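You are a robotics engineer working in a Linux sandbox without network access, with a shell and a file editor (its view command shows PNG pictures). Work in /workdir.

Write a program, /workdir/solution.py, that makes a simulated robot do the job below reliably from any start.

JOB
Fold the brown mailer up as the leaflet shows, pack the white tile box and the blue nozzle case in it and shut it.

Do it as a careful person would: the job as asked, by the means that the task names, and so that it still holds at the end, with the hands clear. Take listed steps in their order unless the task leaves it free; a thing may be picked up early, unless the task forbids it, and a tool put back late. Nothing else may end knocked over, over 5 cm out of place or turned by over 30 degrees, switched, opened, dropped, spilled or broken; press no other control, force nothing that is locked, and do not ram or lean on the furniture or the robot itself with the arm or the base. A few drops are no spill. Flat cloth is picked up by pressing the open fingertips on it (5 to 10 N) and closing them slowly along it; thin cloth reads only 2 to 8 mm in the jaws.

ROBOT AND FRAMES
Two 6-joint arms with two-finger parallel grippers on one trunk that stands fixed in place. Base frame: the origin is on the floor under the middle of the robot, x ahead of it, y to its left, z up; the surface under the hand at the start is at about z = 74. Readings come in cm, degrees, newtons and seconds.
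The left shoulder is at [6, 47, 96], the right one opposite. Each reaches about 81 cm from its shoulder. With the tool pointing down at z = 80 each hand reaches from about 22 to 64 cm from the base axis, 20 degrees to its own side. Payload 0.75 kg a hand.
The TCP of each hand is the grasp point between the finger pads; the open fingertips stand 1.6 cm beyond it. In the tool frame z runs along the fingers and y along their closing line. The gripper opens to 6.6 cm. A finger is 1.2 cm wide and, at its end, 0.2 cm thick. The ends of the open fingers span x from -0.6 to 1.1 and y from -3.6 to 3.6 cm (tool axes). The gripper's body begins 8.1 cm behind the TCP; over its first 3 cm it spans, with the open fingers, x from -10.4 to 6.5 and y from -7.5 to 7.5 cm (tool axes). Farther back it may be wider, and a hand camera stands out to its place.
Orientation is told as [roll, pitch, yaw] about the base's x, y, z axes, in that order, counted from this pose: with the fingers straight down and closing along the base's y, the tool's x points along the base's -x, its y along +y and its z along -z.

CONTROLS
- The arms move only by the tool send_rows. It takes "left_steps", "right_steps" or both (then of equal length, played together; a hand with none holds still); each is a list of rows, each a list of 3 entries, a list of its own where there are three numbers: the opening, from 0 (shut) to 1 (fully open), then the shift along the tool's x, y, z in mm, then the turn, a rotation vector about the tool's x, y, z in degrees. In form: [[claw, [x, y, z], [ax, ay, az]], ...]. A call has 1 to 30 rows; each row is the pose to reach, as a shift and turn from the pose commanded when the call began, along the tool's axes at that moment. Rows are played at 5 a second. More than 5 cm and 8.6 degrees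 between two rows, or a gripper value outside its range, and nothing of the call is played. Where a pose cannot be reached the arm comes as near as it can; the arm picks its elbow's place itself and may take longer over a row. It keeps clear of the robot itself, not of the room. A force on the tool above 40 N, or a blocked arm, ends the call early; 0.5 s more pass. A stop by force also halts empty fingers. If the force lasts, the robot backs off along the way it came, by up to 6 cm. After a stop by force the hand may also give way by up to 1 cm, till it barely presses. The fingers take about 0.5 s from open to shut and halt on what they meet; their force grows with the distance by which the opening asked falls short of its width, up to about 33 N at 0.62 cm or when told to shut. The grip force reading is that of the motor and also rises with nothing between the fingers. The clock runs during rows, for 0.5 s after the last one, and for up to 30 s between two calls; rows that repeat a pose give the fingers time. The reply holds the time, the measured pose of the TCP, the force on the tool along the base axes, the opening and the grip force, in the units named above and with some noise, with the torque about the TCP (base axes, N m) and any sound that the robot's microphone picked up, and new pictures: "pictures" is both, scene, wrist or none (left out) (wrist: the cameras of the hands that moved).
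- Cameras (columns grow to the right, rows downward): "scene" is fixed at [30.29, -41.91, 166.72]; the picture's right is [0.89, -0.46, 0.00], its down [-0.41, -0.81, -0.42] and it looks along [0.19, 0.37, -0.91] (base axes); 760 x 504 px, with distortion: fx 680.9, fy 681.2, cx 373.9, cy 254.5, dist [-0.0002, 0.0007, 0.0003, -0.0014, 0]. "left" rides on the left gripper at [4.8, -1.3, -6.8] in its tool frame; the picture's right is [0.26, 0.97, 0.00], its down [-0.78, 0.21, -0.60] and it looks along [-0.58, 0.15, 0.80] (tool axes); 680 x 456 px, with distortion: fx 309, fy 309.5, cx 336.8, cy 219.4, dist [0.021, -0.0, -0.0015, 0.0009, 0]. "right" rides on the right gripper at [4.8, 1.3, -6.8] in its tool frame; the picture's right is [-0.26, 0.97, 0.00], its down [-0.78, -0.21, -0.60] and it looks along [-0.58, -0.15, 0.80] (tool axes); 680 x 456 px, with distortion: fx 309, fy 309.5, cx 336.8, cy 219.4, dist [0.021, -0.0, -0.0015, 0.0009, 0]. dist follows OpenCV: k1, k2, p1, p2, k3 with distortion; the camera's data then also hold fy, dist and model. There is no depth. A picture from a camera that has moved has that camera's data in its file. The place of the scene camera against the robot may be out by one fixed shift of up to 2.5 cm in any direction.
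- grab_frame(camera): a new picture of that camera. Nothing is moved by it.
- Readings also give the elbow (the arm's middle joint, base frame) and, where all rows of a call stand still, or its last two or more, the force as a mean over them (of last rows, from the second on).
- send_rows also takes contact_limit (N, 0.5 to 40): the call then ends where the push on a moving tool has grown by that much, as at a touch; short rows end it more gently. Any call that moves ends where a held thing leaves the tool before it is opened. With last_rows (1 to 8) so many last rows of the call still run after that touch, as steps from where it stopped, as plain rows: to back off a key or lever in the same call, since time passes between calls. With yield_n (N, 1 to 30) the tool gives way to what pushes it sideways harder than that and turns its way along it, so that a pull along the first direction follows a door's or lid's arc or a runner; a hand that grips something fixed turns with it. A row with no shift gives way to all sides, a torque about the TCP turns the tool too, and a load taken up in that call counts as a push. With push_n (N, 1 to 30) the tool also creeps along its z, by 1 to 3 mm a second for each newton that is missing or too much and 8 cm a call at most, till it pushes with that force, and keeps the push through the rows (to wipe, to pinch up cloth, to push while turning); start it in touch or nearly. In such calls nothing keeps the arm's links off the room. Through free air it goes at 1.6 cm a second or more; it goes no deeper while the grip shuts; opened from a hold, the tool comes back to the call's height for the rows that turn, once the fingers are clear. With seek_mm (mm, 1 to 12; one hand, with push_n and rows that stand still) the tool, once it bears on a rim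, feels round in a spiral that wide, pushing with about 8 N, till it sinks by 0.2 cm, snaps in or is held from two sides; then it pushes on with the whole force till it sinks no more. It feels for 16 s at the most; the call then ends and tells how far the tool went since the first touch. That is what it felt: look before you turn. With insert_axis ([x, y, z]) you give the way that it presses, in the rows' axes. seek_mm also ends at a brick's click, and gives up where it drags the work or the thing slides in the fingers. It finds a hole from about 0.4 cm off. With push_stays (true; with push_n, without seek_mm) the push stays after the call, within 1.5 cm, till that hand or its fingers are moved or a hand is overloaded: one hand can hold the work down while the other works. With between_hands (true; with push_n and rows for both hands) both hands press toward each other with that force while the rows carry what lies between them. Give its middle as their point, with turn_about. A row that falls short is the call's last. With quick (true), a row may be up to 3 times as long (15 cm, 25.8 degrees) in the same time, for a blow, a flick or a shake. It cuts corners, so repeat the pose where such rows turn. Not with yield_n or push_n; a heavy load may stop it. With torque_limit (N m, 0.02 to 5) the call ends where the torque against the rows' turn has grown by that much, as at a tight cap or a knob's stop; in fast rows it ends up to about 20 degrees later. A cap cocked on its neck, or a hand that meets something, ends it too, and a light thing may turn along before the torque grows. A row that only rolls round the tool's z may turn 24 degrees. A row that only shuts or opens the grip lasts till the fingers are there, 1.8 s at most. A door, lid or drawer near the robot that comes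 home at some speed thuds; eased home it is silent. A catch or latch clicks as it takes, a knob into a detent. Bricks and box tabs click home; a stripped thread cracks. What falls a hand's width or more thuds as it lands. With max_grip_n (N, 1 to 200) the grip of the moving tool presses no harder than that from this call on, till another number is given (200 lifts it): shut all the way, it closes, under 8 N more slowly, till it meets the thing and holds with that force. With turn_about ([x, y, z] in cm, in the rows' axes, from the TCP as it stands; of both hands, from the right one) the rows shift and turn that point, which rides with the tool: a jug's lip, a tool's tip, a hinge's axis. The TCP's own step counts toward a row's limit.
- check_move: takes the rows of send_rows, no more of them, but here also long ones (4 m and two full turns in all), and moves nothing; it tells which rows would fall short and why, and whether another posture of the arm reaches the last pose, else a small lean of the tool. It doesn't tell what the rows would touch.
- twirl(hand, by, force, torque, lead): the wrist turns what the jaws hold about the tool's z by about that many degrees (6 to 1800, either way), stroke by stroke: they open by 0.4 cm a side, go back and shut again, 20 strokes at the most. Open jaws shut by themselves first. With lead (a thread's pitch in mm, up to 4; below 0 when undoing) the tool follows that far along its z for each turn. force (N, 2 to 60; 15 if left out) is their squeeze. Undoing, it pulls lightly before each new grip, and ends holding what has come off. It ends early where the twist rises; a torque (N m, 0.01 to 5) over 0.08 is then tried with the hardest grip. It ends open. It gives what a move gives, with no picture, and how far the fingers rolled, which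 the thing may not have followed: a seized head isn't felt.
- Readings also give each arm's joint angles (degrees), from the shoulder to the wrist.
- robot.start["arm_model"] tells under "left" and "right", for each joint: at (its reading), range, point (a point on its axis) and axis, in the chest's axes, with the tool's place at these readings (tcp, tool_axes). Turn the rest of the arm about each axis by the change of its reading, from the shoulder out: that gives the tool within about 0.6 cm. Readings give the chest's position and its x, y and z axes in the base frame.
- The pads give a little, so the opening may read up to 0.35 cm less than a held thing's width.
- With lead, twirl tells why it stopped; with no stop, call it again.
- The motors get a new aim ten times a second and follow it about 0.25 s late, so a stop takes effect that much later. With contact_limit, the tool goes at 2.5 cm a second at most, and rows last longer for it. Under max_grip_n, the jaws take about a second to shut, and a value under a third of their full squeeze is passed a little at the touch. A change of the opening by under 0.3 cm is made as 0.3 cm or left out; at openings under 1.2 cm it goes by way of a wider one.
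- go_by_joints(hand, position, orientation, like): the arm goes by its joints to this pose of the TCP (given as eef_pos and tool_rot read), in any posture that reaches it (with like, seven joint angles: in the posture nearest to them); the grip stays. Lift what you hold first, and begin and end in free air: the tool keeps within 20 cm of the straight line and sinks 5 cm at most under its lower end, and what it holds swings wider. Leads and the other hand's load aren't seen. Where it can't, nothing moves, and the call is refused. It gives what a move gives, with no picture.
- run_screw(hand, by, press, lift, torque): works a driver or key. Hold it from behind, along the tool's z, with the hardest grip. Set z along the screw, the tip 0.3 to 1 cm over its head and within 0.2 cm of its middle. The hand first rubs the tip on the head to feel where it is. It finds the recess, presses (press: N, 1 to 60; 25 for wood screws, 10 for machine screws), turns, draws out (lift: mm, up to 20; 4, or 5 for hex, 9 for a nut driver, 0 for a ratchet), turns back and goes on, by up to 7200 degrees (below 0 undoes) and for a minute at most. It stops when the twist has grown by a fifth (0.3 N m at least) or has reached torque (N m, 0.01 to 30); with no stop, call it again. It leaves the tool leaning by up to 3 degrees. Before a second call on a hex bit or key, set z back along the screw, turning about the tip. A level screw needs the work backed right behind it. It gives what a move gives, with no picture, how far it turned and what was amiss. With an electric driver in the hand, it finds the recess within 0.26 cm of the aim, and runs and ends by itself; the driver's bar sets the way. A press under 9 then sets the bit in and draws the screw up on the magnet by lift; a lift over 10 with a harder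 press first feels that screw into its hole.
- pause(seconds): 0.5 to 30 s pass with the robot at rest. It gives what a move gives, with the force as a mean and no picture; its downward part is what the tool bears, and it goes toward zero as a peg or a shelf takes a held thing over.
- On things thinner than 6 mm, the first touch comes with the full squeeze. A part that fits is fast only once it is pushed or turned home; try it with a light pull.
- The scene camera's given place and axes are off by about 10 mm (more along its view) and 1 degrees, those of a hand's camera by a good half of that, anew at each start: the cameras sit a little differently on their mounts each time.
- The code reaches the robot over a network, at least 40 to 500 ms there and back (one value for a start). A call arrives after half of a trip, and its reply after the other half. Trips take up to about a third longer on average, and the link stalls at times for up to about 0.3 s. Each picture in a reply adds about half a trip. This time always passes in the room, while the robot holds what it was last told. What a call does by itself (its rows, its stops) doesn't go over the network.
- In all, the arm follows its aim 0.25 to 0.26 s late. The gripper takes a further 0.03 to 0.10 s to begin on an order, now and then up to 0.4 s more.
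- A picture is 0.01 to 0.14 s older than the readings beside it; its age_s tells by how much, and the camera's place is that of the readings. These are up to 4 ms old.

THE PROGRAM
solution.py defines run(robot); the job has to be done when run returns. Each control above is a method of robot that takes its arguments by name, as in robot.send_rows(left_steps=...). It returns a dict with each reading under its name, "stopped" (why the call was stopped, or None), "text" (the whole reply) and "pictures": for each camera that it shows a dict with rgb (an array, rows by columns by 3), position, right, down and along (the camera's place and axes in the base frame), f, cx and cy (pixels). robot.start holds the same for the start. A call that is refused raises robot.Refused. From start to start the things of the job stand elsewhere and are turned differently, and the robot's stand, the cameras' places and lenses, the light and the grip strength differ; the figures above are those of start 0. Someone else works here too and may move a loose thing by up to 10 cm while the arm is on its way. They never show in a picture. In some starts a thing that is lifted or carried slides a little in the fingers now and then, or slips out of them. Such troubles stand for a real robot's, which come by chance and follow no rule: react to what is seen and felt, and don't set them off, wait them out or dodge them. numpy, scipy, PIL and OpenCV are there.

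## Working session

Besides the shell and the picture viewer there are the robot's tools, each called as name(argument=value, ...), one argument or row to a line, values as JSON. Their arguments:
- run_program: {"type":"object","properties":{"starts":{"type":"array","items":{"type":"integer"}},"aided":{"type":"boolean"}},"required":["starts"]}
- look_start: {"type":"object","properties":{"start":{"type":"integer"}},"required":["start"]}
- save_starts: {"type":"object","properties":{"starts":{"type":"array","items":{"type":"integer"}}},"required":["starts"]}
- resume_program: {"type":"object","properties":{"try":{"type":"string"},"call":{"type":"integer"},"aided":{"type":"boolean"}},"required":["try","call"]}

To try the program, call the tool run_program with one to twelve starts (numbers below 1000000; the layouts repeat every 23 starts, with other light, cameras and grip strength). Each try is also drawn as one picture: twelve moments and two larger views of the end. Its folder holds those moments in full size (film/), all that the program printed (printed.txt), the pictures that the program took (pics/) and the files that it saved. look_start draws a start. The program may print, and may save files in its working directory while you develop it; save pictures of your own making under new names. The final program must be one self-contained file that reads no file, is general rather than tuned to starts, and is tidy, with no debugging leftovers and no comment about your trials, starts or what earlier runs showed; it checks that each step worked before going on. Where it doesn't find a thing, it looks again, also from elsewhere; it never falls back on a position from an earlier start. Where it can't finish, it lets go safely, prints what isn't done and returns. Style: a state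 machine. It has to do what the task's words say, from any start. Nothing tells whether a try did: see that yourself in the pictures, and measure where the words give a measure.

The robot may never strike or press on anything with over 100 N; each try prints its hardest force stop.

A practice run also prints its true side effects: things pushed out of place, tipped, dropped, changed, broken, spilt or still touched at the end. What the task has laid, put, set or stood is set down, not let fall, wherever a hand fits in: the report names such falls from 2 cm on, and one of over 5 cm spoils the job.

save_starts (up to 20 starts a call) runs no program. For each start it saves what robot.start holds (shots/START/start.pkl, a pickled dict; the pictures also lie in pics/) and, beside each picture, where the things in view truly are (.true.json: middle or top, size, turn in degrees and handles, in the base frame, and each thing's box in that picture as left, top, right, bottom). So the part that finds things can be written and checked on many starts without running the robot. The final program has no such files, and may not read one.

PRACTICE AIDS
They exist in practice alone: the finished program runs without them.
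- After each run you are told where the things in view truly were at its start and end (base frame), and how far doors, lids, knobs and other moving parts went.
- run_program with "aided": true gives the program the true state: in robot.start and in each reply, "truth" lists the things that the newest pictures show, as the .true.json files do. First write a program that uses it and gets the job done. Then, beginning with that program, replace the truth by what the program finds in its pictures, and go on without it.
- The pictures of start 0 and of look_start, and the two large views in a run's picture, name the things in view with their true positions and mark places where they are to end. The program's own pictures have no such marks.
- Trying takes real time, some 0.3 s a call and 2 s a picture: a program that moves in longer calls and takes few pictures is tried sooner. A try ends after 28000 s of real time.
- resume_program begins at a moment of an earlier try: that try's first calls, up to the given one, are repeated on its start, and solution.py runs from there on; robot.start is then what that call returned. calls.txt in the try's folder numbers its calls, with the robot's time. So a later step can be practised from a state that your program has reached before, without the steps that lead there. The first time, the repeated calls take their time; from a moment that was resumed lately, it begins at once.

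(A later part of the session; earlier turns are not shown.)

```bash
cd /workdir; cat dev/dry.py; sed -n 1,120p dev/steps.py
```

```text
import sys; sys.path.insert(0,'/workdir/dev')
import lab; lab.DRY=True
from lab import *
import geo,json
def truths(i):
    T={}
    for c in('left','right','scene'):
        d=json.load(open(f'/workdir/shots/{i}/pics/000_{c}.true.json')); T.update({t['name']:t for t in d['things']})
    return T
class Fake:
    class Refused(Exception): pass
    def __init__(s,start): s.start=start
class DryCameras(Cameras):
    def view(s,camera):
        g=s.rig; g.t+=.5; g.pictures+=1
        if camera!='scene': return None
        if not hasattr(s,'sv'):
            s.sv=View(g.robot.start['pictures']['scene'],*s.scene,vec(1,1,1.5,1,1,1)); ch,_=g.real.adjust([s.sv],np.full(6,1e-3)); s.sv=s.sv.moved(ch[-6:])
        return s.sv
    def sight(s,v): return True
    def calibrate(s): return s.rig.mailer or s.rig.real
class DryJob(Job):
    def __init__(s,i,verbose=False):
        s.T=truths(i); m=s.T['brown mailer']; s.real=Mailer(vec(*m['centre'][:2],74),wrap(m['yaw']+90)); s.t=0; s.pictures=0; s.verbose=verbose
        s.things={t:Place(vec(*s.T[n]['centre'][:2],74),s.T[n]['yaw']) for t,n in NAMES.items() if n in s.T}; s.low=[]; s.carried=None; s.calls=0; s.said=set()
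        super().__init__(Fake(pickle.load(open(f'/workdir/shots/{i}/start.pkl','rb')))); s.cameras.__class__=DryCameras
    def call(s,control,**k):
        for a in s.arms.values(): a.measured=a.goal.copy(); a.width=max(a.grip*6.6,.3)
        s.calls+=1; s.t+=.8+.2*len(k.get('left_steps') or k.get('right_steps') or []); return {'stopped':None,'text':''}
    def look(s,*hands,**k):
        s.t+=1.5*(1+len(hands)); s.pictures+=1+len(hands); return 0
    def make_room(s):
        if os.environ.get('WP'):
            x,y,a=map(float,os.environ['WP'].split(',')); s.workplace=Mailer(vec(x,y,74),a); s.things={TILES:Place(vec(40,42,74),0),NOZZLES:Place(vec(40,-42,74),0)}; s.places=dict(s.things); return
        return super().make_room()
    def spot_thing(s,thing,*a): s.t+=.5; s.pictures+=1; return s.things.get(thing) if sys._getframe(1).f_code.co_name!='set_down' or len(a[0])==2 else None
    def find(s,*things):
        s.stand_back(*LOOKOUTS[0]); s.places.update({t:s.things[t] for t in things})
    def check_grip(s,*a): pass
    def pick(s,thing):
        s.carried=thing; return super().pick(thing)
    def pull_nearer(s,hand,thing):
        super().pull_nearer(hand,thing); p=s.origin+s.axes@s.at(hand); p[2]=74; print('   pulled',thing.name,s.things[thing].p,'->',p); s.things[thing]=s.things[thing]._replace(p=p)
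    def set_down(s,hand,thing,key):
        p=s.origin+s.axes@(key.p+.45*key.R[:,0]); p[2]=74; new=Place(p,heading(s.axes@key.R[:,0])); 
        if s.state is State.CLEAR: print('   park',thing.name,s.things[thing].p[:2],'->',p[:2],hand)
        s.things[thing]=new; super().set_down(hand,thing,key); s.carried=None
    def latch(s,hand): super().latch(hand); return True
    def play(s,plan,**k):
        travel=sys._getframe(1).f_code.co_name=='travel'; a={SHORT[c]:v for c,v in s.mailer.angles.items()} if s.mailer else {}; worst={}; ap=99
        def bad(n,v): worst[n]=min(round(v,1),worst.get(n,99))
        n=len(next(iter(plan.values())))
        for i in range(n-1,-1,-1 if travel else -3):
            K={h:(*s.local(*s.arms[h].tip(plan[h][i][0])),plan[h][i][1]) if h in plan else s.key(h)[:3] for h in SIDE}
            if norm(K['left'][0]-K['right'][0])<35: ap=min(ap,geo.apart(K['left'],K['right']))
            for h in plan:
                if K[h][0][2]>22: continue
                if travel and a:
                    for m,v in geo.clear(*K[h],h,a,1.0).items(): bad(h[0]+':'+m,v)
                P=np.vstack(list(geo.cloud(*K[h],h).values())); W=P@s.axes.T+s.origin
                if W[:,0].min()<17.6: bad(h[0]+':trunk',W[:,0].min())
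                if s.state.name not in('SURVEY','CLEAR','CENTRE') and not s.carried: s.low.append(P[P[:,2]<3.3][::5])
                for t,pl in s.things.items():
                    if t is s.carried: continue
                    U=(W-pl.p)@rot(pl.yaw*EZ); d=np.linalg.norm(np.maximum(np.abs(U-t.height/2*EZ)-vec(*t[1:])/2,0),axis=1).min()
                    if d<1.2: bad(h[0]+':'+t.name,d)
                for nm,t in s.T.items():
                    if 'leaflet' in nm and 'size' in t and len(t['size'])==3:
                        U=(W-t['centre'])@rot(t['yaw']*EZ); d=np.linalg.norm(np.maximum(np.abs(U)-vec(*t['size'])/2,0),axis=1).min()
                        if d<2: bad(h[0]+':leaflet',d)
        if worst or ap<1.8:
            line=('   PATH ' if travel else '   go ')+where()+f' apart {ap} '+geo.fmt(worst)
            if line not in s.said: print(line); s.said.add(line)
        return super().play(plan,**k)
    def steps(s):
        def wrapped(state,f):
            def g():
                if s.stop_at==state.name: raise Stop()
                if s.verbose: print(f"== {state.name} {s.t:.0f}s calls {s.calls} pics {s.pictures}")
                try: return f()
                except Trouble as e:
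                    print('TROUBLE',e,'at',[f'{x.name}:{x.lineno}' for x in traceback.extract_tb(e.__traceback__) if '/src' in x.filename][-5:]); raise Stop()
            return g
        return {k:wrapped(k,f) for k,f in super().steps().items()}
if __name__=='__main__':
    stop=sys.argv[1]
    for i in map(int,sys.argv[2:]):
        g=DryJob(i,len(sys.argv)==3); g.stop_at=stop; print(f'--- layout {i} blank {g.real.origin[:2]} {g.real.yaw:.0f}',[p.p[:2] for p in g.things.values()])
        try: g.run()
        except Stop: pass
        if g.workplace: print(f'   end {g.state.name} t={g.t:.0f} workplace {g.workplace.origin[:2]} {g.workplace.yaw:.0f}')
        if g.low: pickle.dump(np.vstack(g.low),open('/tmp/low.pkl','wb'))
from lab import *
def rise(g,h,d):
    k=g.key(h)._replace(force=ZERO); g.go({h:[k,k._replace(p=k.p+d)]},step=2)
def hold(g,h,x,y,R,grip=0,press=17,up=3):
    z=CARD+max(0,-R[2,0]); g.go({h:[Key(vec(x,y,z+up),R,grip)]},step=3.5); g.go({h:[Key(vec(x,y,z+.9),R,grip),Key(vec(x,y,z),R,grip),Key(vec(x,y,z),R,grip,-press*EZ)]},step=1.2)
def braced(g,h,keys,share=.9):
    k=g.key(OTHER[h]); return {h:keys,OTHER[h]:[k._replace(force=vec(*(-share*a.force[:2]),k.force[2])) for a in keys]}
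def need(ok,what):
    if not DRY and not ok: raise Trouble(what)
def pry(g,h,R,t0,top,F=7,T=2.5):
    s=SIDE[h]; hinge=vec(-4.64,4.8*s,0); L=6.06; c=min(1.3,L*sin(t0)*1.3)
    d=lambda t: vec(-cos(t),0,sin(t)); f=lambda t: -F*np.interp(t,(15,60),(1,.45))*d(t)+T*min(1,(t-t0)/10)*d(t+90)
    def at(t,dx=0,dz=0,f=ZERO,grip=1):
        k=finger_key(hinge+L*d(t)+c*R[:,2]+vec(-dx,0,dz),R,grip,-EX,f); k.p[2]=max(k.p[2],finger_key(vec(0,0,dz),R,grip,-EX).p[2]); return k
    down=-2*EZ*(t0<10); dz=-.15*(t0<10)
    g.go({h:[at(t0,.8,2.5),at(t0,.6,.8)]},step=2)
    seq=[at(t0,.55,z) for z in(.4,.1,dz)]+[at(t0,v,dz,down) for v in(.4,.2,0)]+[at(t0,0,dz,down+f(t0)*k) for k in(.25,.5,.75,1,1)]
    ts=t0+np.degrees(np.r_[np.arange(0,1.1,.15),np.arange(1.3,9,.3)]/L); ts=ts[ts<=top]
    g.go(braced(g,h,seq+[at(t,f=f(t),grip=np.interp(t,(50,85),(1,.5))) for t in ts])); g.show('pried',h,A={'front':top}); t=ts[-1]
    if top<80: g.go(braced(g,h,[at(t,f=f(t)*.5),at(t),at(t,.5),at(t,1.2)])); g.show('off',h,A={'front':9}); g.true_frame()
def drag(g,goal):
    R={h:aim(h,0,70,180) for h in SIDE}; at=lambda h,z,f=ZERO: Key(vec(0,11.5*SIDE[h],z),R[h],0,f)
    g.travel({h:[at(h,5)] for h in SIDE}); g.go({h:[at(h,1.2),at(h,CARD),at(h,CARD,-6*EZ)] for h in SIDE},step=1.2); g.show('down',*SIDE)
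    W=g.axes.T@rot([0,0,goal[2]]); t=g.axes.T@(vec(*goal[:2],74)-g.origin)
    g.go({h:[Key(W@at(h,CARD).p+t,W@R[h],0,-6*EZ+2*unit(W@at(h,CARD).p+t-at(h,CARD).p))] for h in SIDE},step=.6,dwell=1); g.show('drag',*SIDE)
    g.go({h:[g.key(h)._replace(force=ZERO),g.key(h)._replace(force=ZERO,p=g.key(h).p+4*EZ)] for h in SIDE},step=2)
    g.origin,g.axes=vec(*goal[:2],74),rot([0,0,goal[2]]); g.true_frame(); g.show('dragged')
def wall_key(h,angle=90,grip=0,press=0,r=3.7,roll=0,y=4.8):
    s=SIDE[h]; Q=rot([0,angle-90,0]); W=rot([-s*roll,0,0]); c=vec(0,8.33*s,0)
    return Key(c+W@(vec(-4.64,y*s,.14)+Q@(r*EZ)-c),W@rot([0,max(angle,83)-90,0])@aim(h,0,70,180),grip,-press*EZ)
def front_up(g,h):
    o=OTHER[h]; s=SIDE[h]; R=rot([0,-10,0])@aim(h,0,70,180)
    g.travel({o:[Key(vec(.8,-.5*s,4),aim(o,0,65,180),0)],h:[Key(vec(-7.5,8*s,5),R,1)]}); hold(g,o,.8,-.5*s,aim(o,0,65,180),up=2); g.show('held',o); g.true_frame()
    for k in range(4):
        t0=max(0,g.A.get('front',0)); pry(g,h,R,t0,85 if t0>4 else 30)
        if t0>4: break
    g.go(braced(g,h,[wall_key(h,86,.3,r=4.2),wall_key(h,88,.2)]),step=.4); g.show('up',h,A={'front':88})
    g.go({h:[wall_key(h,88)]},dwell=3,max_grip_n=25); g.show('pinched',h); need(g.arms[h].width>.1,'pinch'); g.go({h:[wall_key(h,90,press=10)]}); rise(g,o,vec(0,-5*s,7)); g.show('alone',h); g.true_frame()
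def wing_key(h,th,lam,ph,grip,force=ZERO,y=8.2,x=13.8):
    Q,t=fold({'back':th,'lid':lam-th,h+' wing':ph})[h+' wing']; s=SIDE[h]
    return Key(Q@vec(x,s*y,.14)+t,tool(-s*Q[:,1],-Q[:,0]),grip,force)
def wing_grip(g,h,th,lam,ph):
    Q,t=fold({'back':th,'lid':lam-th,h+' wing':ph})[h+' wing']; p=Q.T@(g.at(h)-t); return dict(x=p[0],y=p[1]*SIDE[h])
def follow(g,h,path,marks,limit=4,A=None,brace=True,tries=3):
    push=0
    for u in marks:
        k=path(u); t=unit(path(u+.5).p-path(u-.5).p)
        for _ in range(tries):
            keys=[k._replace(force=k.force+push*t)]; g.go(braced(g,h,keys) if brace else {h:keys},step=.6); behind=g.lag(h)@t
            g.show(f'follow {u} {push:.1f}',h,A=A and A(u)); push=np.clip(push+1.2*behind,-2,limit)
            if behind<.7: break
    return behind<1
def under_wing(g,h):
    o=OTHER[h]; s=SIDE[h]; R=wing_key(h,0,0,42,0).R; low=lambda y,z: finger_key(vec(15,s*y,z),R,.5,-EZ)
    g.travel({h:[low(14.5,5),low(14,.7)]}); g.go({o:[wall_key(o),wall_key(o,roll=10)]},turn=3); g.show('tilt',o,h)
    g.go({h:[low(10.3,.7)]}); g.go({o:[wall_key(o),wall_key(o,press=14)]},turn=3); g.show('under',o,h); g.true_frame()
def back_up(g,h):
    o=OTHER[h]; s=SIDE[h]
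    g.go({o:[wall_key(o,100,press=6),wall_key(o,130,press=6)]},dwell=1); g.show('over',o,A={'front':130}); g.go({o:[wall_key(o,90,press=4),wall_key(o,72),wall_key(o,72,.35)]},dwell=1); g.show('back',o,A={'front':69})
    R=rot([0,-10,0])@aim(o,0,68,180); g.go({o:[wall_key(o,72,.35,r=8),Key(vec(-3,0,8),R,0)]},step=2); g.true_frame(); hold(g,o,-1.8,1.5*s,R,up=4); g.show('held',o); g.true_frame()
    g.go({h:[wing_key(h,3,3,38,.4)]}); g.go({h:[wing_key(h,3,3,38,0)]},dwell=2,max_grip_n=33); g.show('wing',h,A={'back':3,h+' wing':38}); need(g.arms[h].width>.1,'wing')
    at=wing_grip(g,h,1,3,38); print(at); lam=lambda t: np.interp(t,(0,25,45,70,135),(0,24,34,36,42)); ph=lambda t: np.interp(t,(6,45,122),(38,30,26))
    def path(t):
        f=-np.interp(t,(6,30),(0,2.5))*vec(cos(t),0,sin(t))+np.interp(t,(3,15,40,65,135),(0,2,2.5,3.8,3.8))*vec(-sin(t),0,cos(t))
        return wing_key(h,t,lam(t),ph(t),0,f,**at)
    follow(g,h,path,(18,35,50,65,82,99,115,130),A=lambda t:{'back':t,'lid':lam(t)-t,h+' wing':ph(t)}); g.pic('scene')
    g.go(braced(g,h,[wing_key(h,100,38,25,0,-2*EZ,**at),wing_key(h,72,30,25,0,**at),wing_key(h,72,30,25,.4,**at)]),step=1); g.go({h:[wing_key(h,72,30,25,.4,y=14)]},step=2); g.show('let go',h,A={'back':64,'lid':-40,h+' wing':15}); need(g.A['back']>50,'back')
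    rise(g,o,7*EZ); g.true_frame()
def grab_wall(g,h):
    a=np.clip(g.A['front'],70,90); g.travel({h:[wall_key(h,a,.5,r=9)]}); g.go({h:[wall_key(h,a,.5),wall_key(h,a,.2)]},step=1.5); g.go({h:[wall_key(h,a)]},dwell=3,max_grip_n=25)
    g.go({h:[wall_key(h,a,press=4),wall_key(h,press=10)]}); g.show('took',h,A={'front':90}); need(g.arms[h].width>.1,'pinch'); g.true_frame()
def leave_wall(g,o):
    g.go({o:[wall_key(o),wall_key(o,90,.4)]},dwell=2); g.go({o:[wall_key(o,90,.4,r=8.5),wall_key(o,90,.4,r=10,y=12)]},step=2); g.show('left it',o); g.true_frame()
def back_ear(g,h):
    s=SIDE[h]; R=aim(h,0,45,-90); th=g.A['back']; up=max(th+5,80)
    def ear(ph,t,r=3,off=0,N=0):
        p,n=spot({'back':t,h+' back ear':ph},h+' back ear',7.9,(8+r)*s,-.1-off); return Key(p-n*.45-.45*R[:,0],R,0,n*N)
    k=ear(-5,th,off=.7); g.travel({h:[k._replace(p=k.p-4*R[:,2])]}); g.go({h:[k]},step=1.5); g.show('ear0',h)
    g.go({h:[ear(20,up,N=1),ear(50,up,N=1.2),ear(90,up,2.7,N=1.2),ear(130,up-5,3.2,N=1.2)]}); g.show('ear',h,A={h+' back ear':130,'back':up-5})
    k=ear(70,th,off=1.5); g.go({h:[ear(95,th,2.8),k,k._replace(p=k.p-3*R[:,2])]},step=1.5); g.show('ear off',h,A={h+' back ear':65,'back':th}); need(g.A[h+' back ear']>35,'ear')
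def front_ear(g,h):
    s=SIDE[h]; R=rot([0,8,0])@aim(h,0,72,-90)
    def ear(ph,off=0,dz=0):
        p,n=spot({'front':90,h+' front ear':ph},h+' front ear',-8.4,11*s,-.1-off); return Key(p-n*.55-.45*R[:,0]+dz*EZ,R,0)
    g.travel({h:[ear(-5,.8,4.5)]}); g.go({h:[ear(-5,.8)]},step=2); g.show('ear0',h)
    g.go({h:[ear(a) for a in range(10,171,20)]},step=.7); g.show('ear',h,A={h+' front ear':165})
    g.go({h:[ear(150),ear(130),ear(130,0,4.5)]},step=1.5); g.show('ear off',h,A={h+' front ear':81}); need(g.A[h+' front ear']>65,'ear')
def roll(g,h):
    s=SIDE[h]; o=OTHER[h]
    def key(O,P,I,el,grip,a):
        p,n=spot({h+' outer':O,h+' top':P,h+' inner':I},h+' inner',0,s*(15.1+a),-.1); return finger_key(p,aim(h,0,el,-90),grip,vec(0,-s*sin(el),cos(el)))
    R=aim(h,0,45,-90); low=lambda y,z: Key(vec(.45,s*y,z),R,0)
    g.travel({h:[low(23,7)]}); g.go({h:[low(23,.7)]},step=2); g.go({o:[wall_key(o),wall_key(o,roll=8)]},turn=3); g.show('tilt',o,h)
    g.go({h:[low(19.2,.7)]}); g.go({o:[wall_key(o),wall_key(o,87,press=12)]},turn=3); g.show('under',o,h); g.true_frame(); need(sum(g.A.get(h+k,0) for k in(' outer',' top',' inner'))>4,'under')
    for a in((25,15,0,45,0,3.5),(55,18,0,45,0,3),(90,20,5,45,0,2.5),(90,20,5,45,.85,2.5),(90,50,10,50,.9,2.5),(90,85,10,58,.85,2.8),(90,90,40,68,.7,3.5),(90,80,80,75,.4,3.6)):
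        g.go({h:[key(*a)],o:[wall_key(o,87 if a[0]<90 else 90,press=12)]},step=.6); g.show(f'roll {a[:3]}',h,A=dict(zip((h+' outer',h+' top',h+' inner'),a),**{h+' back ear':90}))
    latch(g,h)
def latch(g,h):
    s=SIDE[h]; n=g.clicks; key=lambda el,grip=0: Key(vec(.45,s*(7.6+.3*(el>85)),2.9),aim(h,0,el,-90),grip)
    def to(el,grip=0): g.go({h:[key(el,grip)]},turn=3,dwell=1,max_grip_n=25); g.show(f'el {el}',h)
    to(88)
    for k in range(3):
        if g.clicks>n: break
        if g.arms[h].width<1.15: to(88,.3); to(78,.33); to(78)
        else: to(80); to(72)
        to(84); to(93)
        if DRY: break
    g.go({h:[Key(vec(.45,s*8,2.9),aim(h,0,90,-90),.45)]},dwell=2); rise(g,h,6*EZ); g.show('up',h); g.true_frame(); g.pic('scene'); need(g.A[h+' outer']>80,'latch')
def detent(g,h):
    s=SIDE[h]; o=OTHER[h]; th=g.A['back']; lam=th+g.A['lid']; w=g.A[h+' wing']+5
    g.travel({h:[Key(vec(3,15*s,13),aim(h,0,60,-90),.6),wing_key(h,th,lam,w,.6,y=14,x=14.5)]})
    g.go({h:[wing_key(h,th,lam,w,.6,x=14.5),wing_key(h,th,lam,w,.2,x=14.5)]},step=1.5); g.go({h:[wing_key(h,th,lam,w,0,x=14.5)]},dwell=2,max_grip_n=30); g.show('wing',h)
    at=wing_grip(g,h,th,lam,w); g.go({o:[wall_key(o,press=15)]})
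    for a,N in((th+6,1),(70,2),(76,2.5),(82,3),(88,3.5),(92,4),(92,6),(92,8),(92,11)):
        g.go(braced(g,h,[wing_key(h,a,20,w,0,vec(-N,0,-.2*N),**at)]),step=.4,dwell=1); g.show(f'push {a} {N}',h,o,A={'back':a,'lid':20-a})
        if g.A['back']>88: break
    g.go(braced(g,h,[wing_key(h,90,20,w,0,**at),wing_key(h,88,45,w,0,**at),wing_key(h,88,45,w,.4,**at)])); g.go({h:[wing_key(h,88,45,w,.4,y=14)]},step=2); g.show('pushed',h); g.pic('scene'); g.true_frame(); need(g.A['back']>78,'detent')
def seat(g,h):
    s=SIDE[h]; R=aim(h,0,86,180); k=lambda z,f=ZERO: Key(vec(0,s*7.85,z)-.45*R[:,0],R,0,f)
    g.travel({h:[k(12)]}); g.go({h:[k(7.2)]},step=2); g.settle(h); g.go({h:[k(6.35),k(6.35,-14*EZ)]},dwell=1); g.show('seat',h); rise(g,h,5*EZ); g.show('seated',h)
```

```bash
cd /workdir; awk '/== FRONT #84/,/== BACK/' runs/050_start0/out.txt | cut -c1-210 | grep -v '^Could\|^TROUBLE'; echo; awk '/== FRONT #113/,/== BACK/' runs/050_start11/out.txt | cut -c1-210 | grep -v '^Could\|^TROUBLE'; awk '/== CLEAR #29/,/== CENTRE/' runs/050_start0/out.txt | cut -c1-210
```

```text
== FRONT #84 133s 
 #85 142s raise_front:241 |l[0.8 0.9 3.5] d[-0.   0.4 -0.5] F[0 0 4] w0.0 |r[-7.5 -8.   5.1] d[-0.  -0.   0.1] F[ 6 10 -6] w6.59 |err[-0.4 -0. ] -0 
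LOOK #86 p41 raise_front:242  err[-0.4 -0. ] -0 mis[0]  (0.1s)
 #87 144s press_base:140<raise_front:246 |l[0.8 0.9 3. ] d[-0.   0.4 -0.3] F[ 1 -1  5] w0.0 |err[-0.4 -0. ] -0 
 #88 146s press_base:141<raise_front:246 |l[0.8 0.9 0.3] d[0.  0.4 0. ] F[-4  3 28] w0.0 |err[-0.5  0.1] -0 
 #89 147s pry:279<raise_front:250 |r[-7.9 -5.3  1.2] d[ 0.1 -0.1 -0.1] F[-5 -7  4] w6.59 |err[-0.5  0.1] -0 
 #90 153s pry:280<raise_front:250 |l[0.5 1.  0.3] d[-0.3  0.5 -0. ] F[ 8  2 32] w0.0 |r[-3.4 -6.8  3.6] d[ 3.3 -1.6  0.2] F[ 0  0 -9] w6.59 |err[-0.6 -0. ] -2 
 #91 155s pry:286<raise_front:250 |l[0.6 1.  0.3] d[-0.2  0.5 -0. ] F[-1  1 37] w0.0 |r[-7.7 -5.5  3.2] d[ 0.1 -0.3 -0.1] F[ 7 11 -6] w6.59 |err[-0.6 -0. ] -2 
LOOK #93 p42 raise_front:252 r err[-0.4 -0.1] 0 mis[0, 0] F=-0/0 (0.2s)
 #94 157s pry:279<raise_front:250 |r[-7.8 -5.5  1.4] d[ 0.2 -0.3  0.2] F[-2 -2  4] w6.59 |err[-0.4  0. ] 0 
  !! 95 ['stopped in row 10 (right hand): the force on the tool passed its limit at 40 N (the readings are from after the stop); the commanded pose is now the measured one']
 #95 160s pry:280<raise_front:250 |l[0.4 1.  0.3] d[-0.2  0.5  0. ] F[-2  3  2] w0.0 |r[-7.9 -5.4  0.7] d[-1.2 -0.2 -2.7] F[0 2 0] w6.59 |err[-0.4  0. ] 0 
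 #96 161s withdraw:194<let_go:92 |l[0.5 0.9 0.3] d[ 0.1 -0.1  0. ] F[0 1 6] w1.01 |err[-0.4  0. ] 0 
 #97 164s withdraw:195<let_go:92 |l[ 0.5  3.6 11.7] d[ 0.   0.2 -0.3] F[-1  0 -8] w1.01 |err[-0.4 -0.1] 0 
 #98 165s withdraw:194<let_go:92 |r[-7.8 -5.4  0.9] d[0.1 0.1 0.2] F[ 2  2 -8] w6.59 |err[-0.4 -0.1] 0 
 #99 168s withdraw:195<let_go:92 |r[-8.8 -7.6 12.1] d[-0.  -0.2  0.1] F[ 0 -1 -7] w6.59 |err[-0.4 -0.1] 0 
 #100 172s inspect:123<let_go:98 |l[ 3.1 14.3 18.6] d[ 0.1  0.1 -0.3] F[ 2 -2 -5] w6.59 |r[  2.9 -14.3  19. ] d[ 0.  -0.3 -0.1] F[-12  -7  -2] w6.59 |err[-0.4 -0.1] 0 
LOOK #103 p44 inspect:124<let_go:98 lr err[-0.4 -0. ] 0 mis[0, 1, 1] F=-0 (0.5s)
== FRONT #103 172s 
 #104 179s raise_front:241 |l[0.9 0.4 4. ] d[ 0.1 -0.1 -0. ] F[-8 11  3] w0.0 |r[-7.5 -8.1  5. ] d[-0.  -0.1  0. ] F[ 7  9 -7] w6.59 |err[-0.4 -0. ] 0 
LOOK #105 p47 raise_front:242  err[-0.4 -0. ] 0 mis[0] F=0/0 (0.1s)
 #106 181s press_base:140<raise_front:246 |l[0.9 0.4 3.1] d[ 0.1 -0.1 -0.2] F[-8 11  4] w0.0 |err[-0.4 -0. ] 0 
 #107 183s press_base:141<raise_front:246 |l[0.9 0.4 0.3] d[ 0.1 -0.1 -0. ] F[-3  1 22] w0.0 |err[-0.4 -0. ] 0 
 #108 184s pry:279<raise_front:250 |r[-8.  -5.3  1.4] d[ 0.  -0.   0.1] F[-6 -7  5] w6.59 |err[-0.4 -0. ] 0 
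 #109 190s pry:280<raise_front:250 |l[0.5 0.6 0.3] d[-0.3  0.1  0. ] F[ 4  5 25] w0.0 |r[-3.7 -6.7  3.8] d[ 3.  -1.5  0.4] F[-1  0 -8] w6.59 |err[-0.5 -0.1] -3 
 #110 192s pry:286<raise_front:250 |l[0.5 0.6 0.3] d[-0.3  0.1 -0. ] F[ 2 -2 30] w0.0 |r[-7.7 -5.4  3.5] d[ 0.1 -0.2  0.1] F[ 7  9 -6] w6.59 |err[-0.5 -0.1] -3 
LOOK #112 p48 raise_front:252 r err[-0.4 -0. ] -1 mis[0, 0] F=-0/0 (0.2s)
 #113 194s pry:279<raise_front:250 |r[-8.  -5.5  1.2] d[ 0.1 -0.3  0. ] F[-4 -6  5] w6.59 |err[-0.4 -0. ] -1 
 #114 200s pry:280<raise_front:250 |l[0.4 0.5 0.3] d[-0.3  0.1  0. ] F[ 7  5 27] w0.0 |r[-3.5 -6.8  3.9] d[ 3.2 -1.6  0.5] F[-1  0 -8] w6.59 |err[-0.5 -0. ] -2 
 #115 202s pry:286<raise_front:250 |l[0.4 0.4 0.3] d[-0.3  0.1 -0. ] F[ 0  0 32] w0.0 |r[-7.8 -5.3  3.4] d[ 0.  -0.1  0. ] F[ 7  9 -7] w6.59 |err[-0.5 -0. ] -2 
LOOK #117 p50 raise_front:252 r err[-0.4 -0. ] -0 mis[0, 0] F=0/0 (0.3s)
 #118 204s pry:279<raise_front:250 |r[-8.1 -5.4  1.2] d[-0.1 -0.2  0. ] F[-6 -5  5] w6.59 |err[-0.4 -0. ] -0 
 #119 210s pry:280<raise_front:250 |l[0.2 0.5 0.3] d[-0.4  0.1  0. ] F[ 9  0 27] w0.0 |r[-3.7 -6.8  3.8] d[ 2.9 -1.5  0.4] F[ 0 -1 -9] w6.59 |err[-0.6 -0.1] -1 
 #120 212s pry:286<raise_front:250 |l[0.2 0.4 0.3] d[-0.4  0.1 -0. ] F[-3  6 32] w0.0 |r[-7.9 -5.4  3.5] d[-0.1 -0.2  0.1] F[ 8  9 -7] w6.59 |err[-0.6 -0. ] -1 
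LOOK #122 p52 raise_front:252 r err[-0.4  0. ] -0 mis[0, 0] F=1/2 (0.2s)
 #123 215s pry:279<raise_front:250 |r[-8.1 -5.4  1.2] d[-0.1 -0.2 -0. ] F[-5 -5  4] w6.59 |err[-0.4  0. ] -0 
 #124 221s pry:280<raise_front:250 |l[0.1 0.4 0.3] d[-0.4  0.1 -0. ] F[ 4  9 25] w0.0 |r[-6.8 -5.3  3.1] d[-0.1 -0.1 -0.2] F[-12   0  -9] w6.59 |err[-0.4 -0.1] -1 F=24
 #125 223s pry:286<raise_front:250 |l[0.1 0.4 0.3] d[-0.4  0.1 -0. ] F[ 1 -3 29] w0.0 |r[-7.8 -5.3  3.4] d[ 0. -0.  0.] F[ 8  9 -8] w6.59 |err[-0.5  0. ] -1 F=7
LOOK #127 p54 raise_front:252 r err[-0.4 -0. ] -0 mis[0, 0] F=6/7 (0.2s)
 #128 225s pry:279<raise_front:254 |r[-7.9 -4.9  1.4] d[-0.1  0.   0.2] F[-6 -7  5] w6.59 |err[-0.4 -0. ] -0 F=7
 #129 232s pry:280<raise_front:254 |l[-0.   0.4  0.3] d[-0.4  0.1 -0. ] F[-1 10 28] w0.0 |r[-5.6 -4.8  4.1] d[-2.2  0.1 -1.3] F[-9  1 -5] w6.59 |err[-0.3 -0. ] -0 F=45
 #130 235s pry:280<raise_front:254 |l[-0.   0.4  0.3] d[-0.4  0.1 -0. ] F[-1  7 28] w0.0 |r[-3.3 -5.6  5.1] d[ 0.2 -0.7 -0.3] F[-11  -7   5] w3.49 |err[-0.3 -0. ] -0 F=87
 #131 237s raise_front:256 |l[-0.   0.4  0.3] d[-0.4  0.1 -0. ] F[-3  5 29] w0.0 |r[-5.3 -4.7  3.8] d[-0.5  0.1 -0. ] F[-11  -8   3] w1.37 |err[-0.3 -0. ] -0 F=76
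 #132 239s pinch:134<pinch_wall:154 |r[-4.9 -4.7  3.9] d[-0.1  0.1  0. ] F[-6 -4  0] w0.22 |err[-0.4 -0. ] -0 F=86
 #133 241s pinch_wall:155<raise_front:257 |r[-4.8 -4.6  3.8] d[-0.2  0.2  0. ] F[-5 -1 12] w0.18 |err[-0.4 -0. ] -0 F=88
 #134 243s raise_front:258 |l[0.4 5.5 7. ] d[ 0.1  0.1 -0.3] F[  8 -11  -6] w0.0 |err[-0.4 -0. ] -0 F=88
== BACK #134 243s F=88

== FRONT #113 186s 
 #114 196s raise_front:241 |l[0.8 0.9 3.6] d[-0.   0.4 -0.4] F[-2  2  3] w0.0 |r[-7.3 -8.1  5.4] d[ 0.2 -0.1  0.4] F[ 6 10 -6] w6.59 |err[-0.3 -0.1] 0 
LOOK #115 p51 raise_front:242  err[-0.3 -0.1] 0 mis[0]  (0.1s)
 #116 198s press_base:140<raise_front:246 |l[0.8 0.9 2.9] d[-0.   0.4 -0.3] F[0 0 4] w0.0 |err[-0.3 -0.1] 0 
 #117 200s press_base:141<raise_front:246 |l[0.7 0.8 0.2] d[-0.1  0.3 -0. ] F[-3  0 27] w0.0 |err[-0.3  0.1] 0 
 #118 202s pry:279<raise_front:250 |r[-7.8 -5.2  1.8] d[0.2 0.  0.5] F[-4 -7  4] w6.59 |err[-0.3  0.1] 0 
 #119 208s pry:280<raise_front:250 |l[0.6 1.  0.2] d[-0.2  0.5 -0. ] F[ 2  7 27] w0.0 |r[-6.5 -5.1  3.6] d[0.2 0.1 0.2] F[-12  -1  -8] w6.59 |err[-0.4 -0.1] -2 F=28
 #120 210s pry:286<raise_front:250 |l[0.6 1.  0.2] d[-0.2  0.5 -0.1] F[-10  11  34] w0.0 |r[-7.5 -5.4  3.7] d[ 0.3 -0.1  0.3] F[ 5  9 -7] w6.59 |err[-0.5 -0.1] -2 F=9
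LOOK #122 p52 raise_front:252 r err[-0.3  0. ] -0 mis[0, 0] F=8/9 (0.3s)
 #123 213s pry:279<raise_front:254 |r[-7.3 -5.   1.8] d[ 0.4 -0.1  0.6] F[-5 -7  4] w6.59 |err[-0.3  0. ] -0 F=8
  !! 124 ['stopped in row 20 (left hand): the force on the tool passed its limit at 40 N (the readings are from after the stop); the commanded pose is now the measured one']
 #124 218s pry:280<raise_front:254 |l[0.5 1.  0.3] d[-0.1  0.5  0. ] F[ 2 -2  0] w0.0 |r[-7.1 -4.6  1.2] d[-3.7  0.2 -4. ] F[ 0  1 -1] w6.59 |err[-0.4  0. ] -1 F=11
 #125 220s withdraw:194<let_go:92 |l[0.5 0.9 0.3] d[ 0. -0. -0.] F[ 4 -5  6] w1.01 |err[-0.4  0. ] -1 F=11
 #126 222s withdraw:195<let_go:92 |l[ 0.6  3.5 12. ] d[ 0.1  0.3 -0. ] F[ 0 -1 -8] w1.01 |err[-0.3 -0.1] -1 F=11
 #127 224s withdraw:194<let_go:92 |r[-6.9 -4.8  1.2] d[ 0.2 -0.2  0. ] F[-1  0 -6] w6.59 |err[-0.5  0. ] -1 F=11
 #128 226s withdraw:195<let_go:92 |r[-7.7 -6.8 12.3] d[ 0.4 -0.1  0.3] F[ 0  1 -8] w6.59 |err[-0.6  0. ] -1 F=11
 #129 231s inspect:123<let_go:98 |l[ 3.  14.1 19. ] d[-0.   0.1  0. ] F[ 0 -2 -7] w6.59 |r[  3.1 -14.6  19.1] d[ 0.1 -0.5  0. ] F[-11  -5   0] w6.59 |err[-0.6  0. ] -1 F=11?
LOOK #132 p54 inspect:124<let_go:98 lr err[-0.3  0. ] 0 mis[0, 1, 1] F=11 (0.5s)
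== FRONT #132 231s F=11?
 #133 239s raise_front:241 |l[0.5 0.6 3.8] d[-0.3  0.1 -0.2] F[0 0 3] w0.0 |r[-7.4 -8.1  6.4] d[ 0.1 -0.1  0.3] F[ 7 10 -6] w6.59 |err[-0.3  0. ] 0 F=11
LOOK #134 p57 raise_front:242  err[-0.3  0.1] 0 mis[0] F=9/11 (0.1s)
 #135 240s press_base:140<raise_front:246 |l[0.6 0.6 3.1] d[-0.2  0.1 -0.2] F[ 0 -1  4] w0.0 |err[-0.3  0.1] 0 F=11
 #136 243s press_base:141<raise_front:246 |l[0.4 0.7 0.2] d[-0.4  0.2 -0. ] F[ 1 -4 26] w0.0 |err[-0.3  0.1] 0 F=10
 #137 244s pry:279<raise_front:254 |r[-7.6 -4.8  1.7] d[0.2 0.  0.4] F[-5 -6  4] w6.59 |err[-0.3  0.1] 0 F=10
 #138 251s pry:280<raise_front:254 |l[0.2 0.8 0.2] d[-0.6  0.3 -0. ] F[ 3  2 27] w0.0 |r[-4.2 -5.1  4.3] d[-0.8 -0.3 -0.7] F[-5  2 -6] w6.59 |err[-0.1 -0. ] -1 F=60
 #139 255s pry:280<raise_front:254 |l[0.2 0.8 0.2] d[-0.6  0.3 -0. ] F[ 1  3 28] w0.0 |r[-3.2 -5.5  5. ] d[ 0.2 -0.7 -0. ] F[-9 -5  2] w3.63 |err[-0.1 -0. ] -1 F=89
 #140 257s raise_front:256 |l[0.2 0.8 0.2] d[-0.6  0.3 -0. ] F[-1 -1 29] w0.0 |r[-5.1 -4.7  4.1] d[-0.4  0.1  0.2] F[-8 -8  2] w1.52 |err[-0.1 -0. ] -1 F=79
 #141 259s pinch:134<pinch_wall:154 |r[-5.  -4.7  4.1] d[-0.3  0.1  0.2] F[-6 -6  2] w0.23 |err[-0.1 -0. ] -1 F=86
 #142 260s pinch_wall:155<raise_front:257 |r[-4.9 -4.7  4.1] d[-0.3  0.1  0.2] F[-6 -3 14] w0.23 |err[-0.1 -0. ] -1 F=88
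 #143 263s raise_front:258 |l[0.6 5.9 7. ] d[-0.2  0.4 -0.2] F[ 8 -9 -7] w0.0 |err[-0.1 -0. ] -1 F=88
== BACK #143 263s F=88
== CLEAR #29 50s 
 #30 54s pick:251<park:164 |l[ 1.3 29.3 12.1] d[-0.1 -0.2  0. ] F[-12   7  -1] w6.59 |err[-0.5 -0.2] 0 
SPOT #32 p15-16 pick:253<park:164 tile box [43.51 11.76 74.  ] 116 err[-0.29 -0.24] -0
 #33 56s pick:259<park:164 |l[ 1.3 29.2  6.3] d[-0.  -0.3  0.3] F[ 2 -1  5] w6.59 |err[-0.5 -0.2] 0 
SPOT #34 p17-17 pick:253<park:164 tile box [43.46 11.78 74.  ] 116 err[-0.34 -0.22] -0
 #35 58s pick:259<park:164 |l[ 1.1 29.3  3.9] d[-0.2 -0.2  0.3] F[ 2 -2  5] w6.59 |err[-0.5 -0.2] 0 
 #36 60s pick:261<park:164 |l[ 1.1 29.5  3.5] d[-0.2  0.  -0.1] F[-12   8   2] w6.59 |err[-0.5 -0.2] 0 
 #37 61s pick:261<park:164 |l[ 1.4 29.5  3.5] d[ 0.1 -0.1 -0.1] F[-10   6   2] w6.59 |err[-0.5 -0.2] 0 
 #38 62s pick:261<park:164 |l[ 1.3 29.5  3.3] d[-0.   0.  -0.3] F[14 -9 -5] w6.59 |err[-0.5 -0.2] 0 
SPOT #39 p18-18 pick:253<park:164 tile box [43.43 11.81 74.  ] 116 err[-0.37 -0.19] -0
 #40 64s pick:259<park:164 |l[ 1.2 29.5  0.3] d[-0.1 -0.1 -0.2] F[ 0 -1  4] w6.59 |err[-0.5 -0.2] 0 
 #41 67s pick:265<park:164 |l[ 1.2 29.5  0.2] d[-0.1 -0.  -0.3] F[-7  6  5] w4.43 |err[-0.5 -0.2] 0 
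  !! 42 ['stopped in row 8 (left hand): the held thing left the tool; the commanded pose is now the measured one']
 #42 70s park:173<make_room:158 |l[ 4.  36.8  2.8] d[ -5.5 -14.3  -0.3] F[ 8 -5  0] w2.09 |err[-0.5 -0.2] 0 
TROUBLE a move was cut short (stopped in row 8 (left hand): the held thing left the tool; the commanded pose is now the measured one) at ['make_room:158', 'park:173', 'go:280', 'play:304']
Could not make room for the folding: a move was cut short (stopped in row 8 (left hand): the held thing left the tool; the commanded pose is now the measured one).
 #43 72s withdraw:194<let_go:92 |l[ 4.  37.   2.7] d[-0.   0.2 -0.1] F[-12   6   3] w3.06 |err[-0.5 -0.2] 0 
 #44 74s withdraw:195<let_go:92 |l[ 3.4 37.8 11.8] d[ 0.1  0.3 -0.2] F[ 0  0 -7] w3.06 |err[-0.5 -0.2] 0 
 #45 75s withdraw:194<let_go:92 |r[ -9.2 -15.7  26.2] d[-0.  -0.1  0.2] F[8 4 4] w6.59 |err[-0.5 -0.2] 0 
 #46 76s withdraw:195<let_go:92 |r[ -9.2 -15.7  26.2] d[-0.1 -0.1  0.2] F[6 4 2] w6.59 |err[-0.5 -0.2] 0 
== CLEAR #46 76s 
== CENTRE #46 76s 
```

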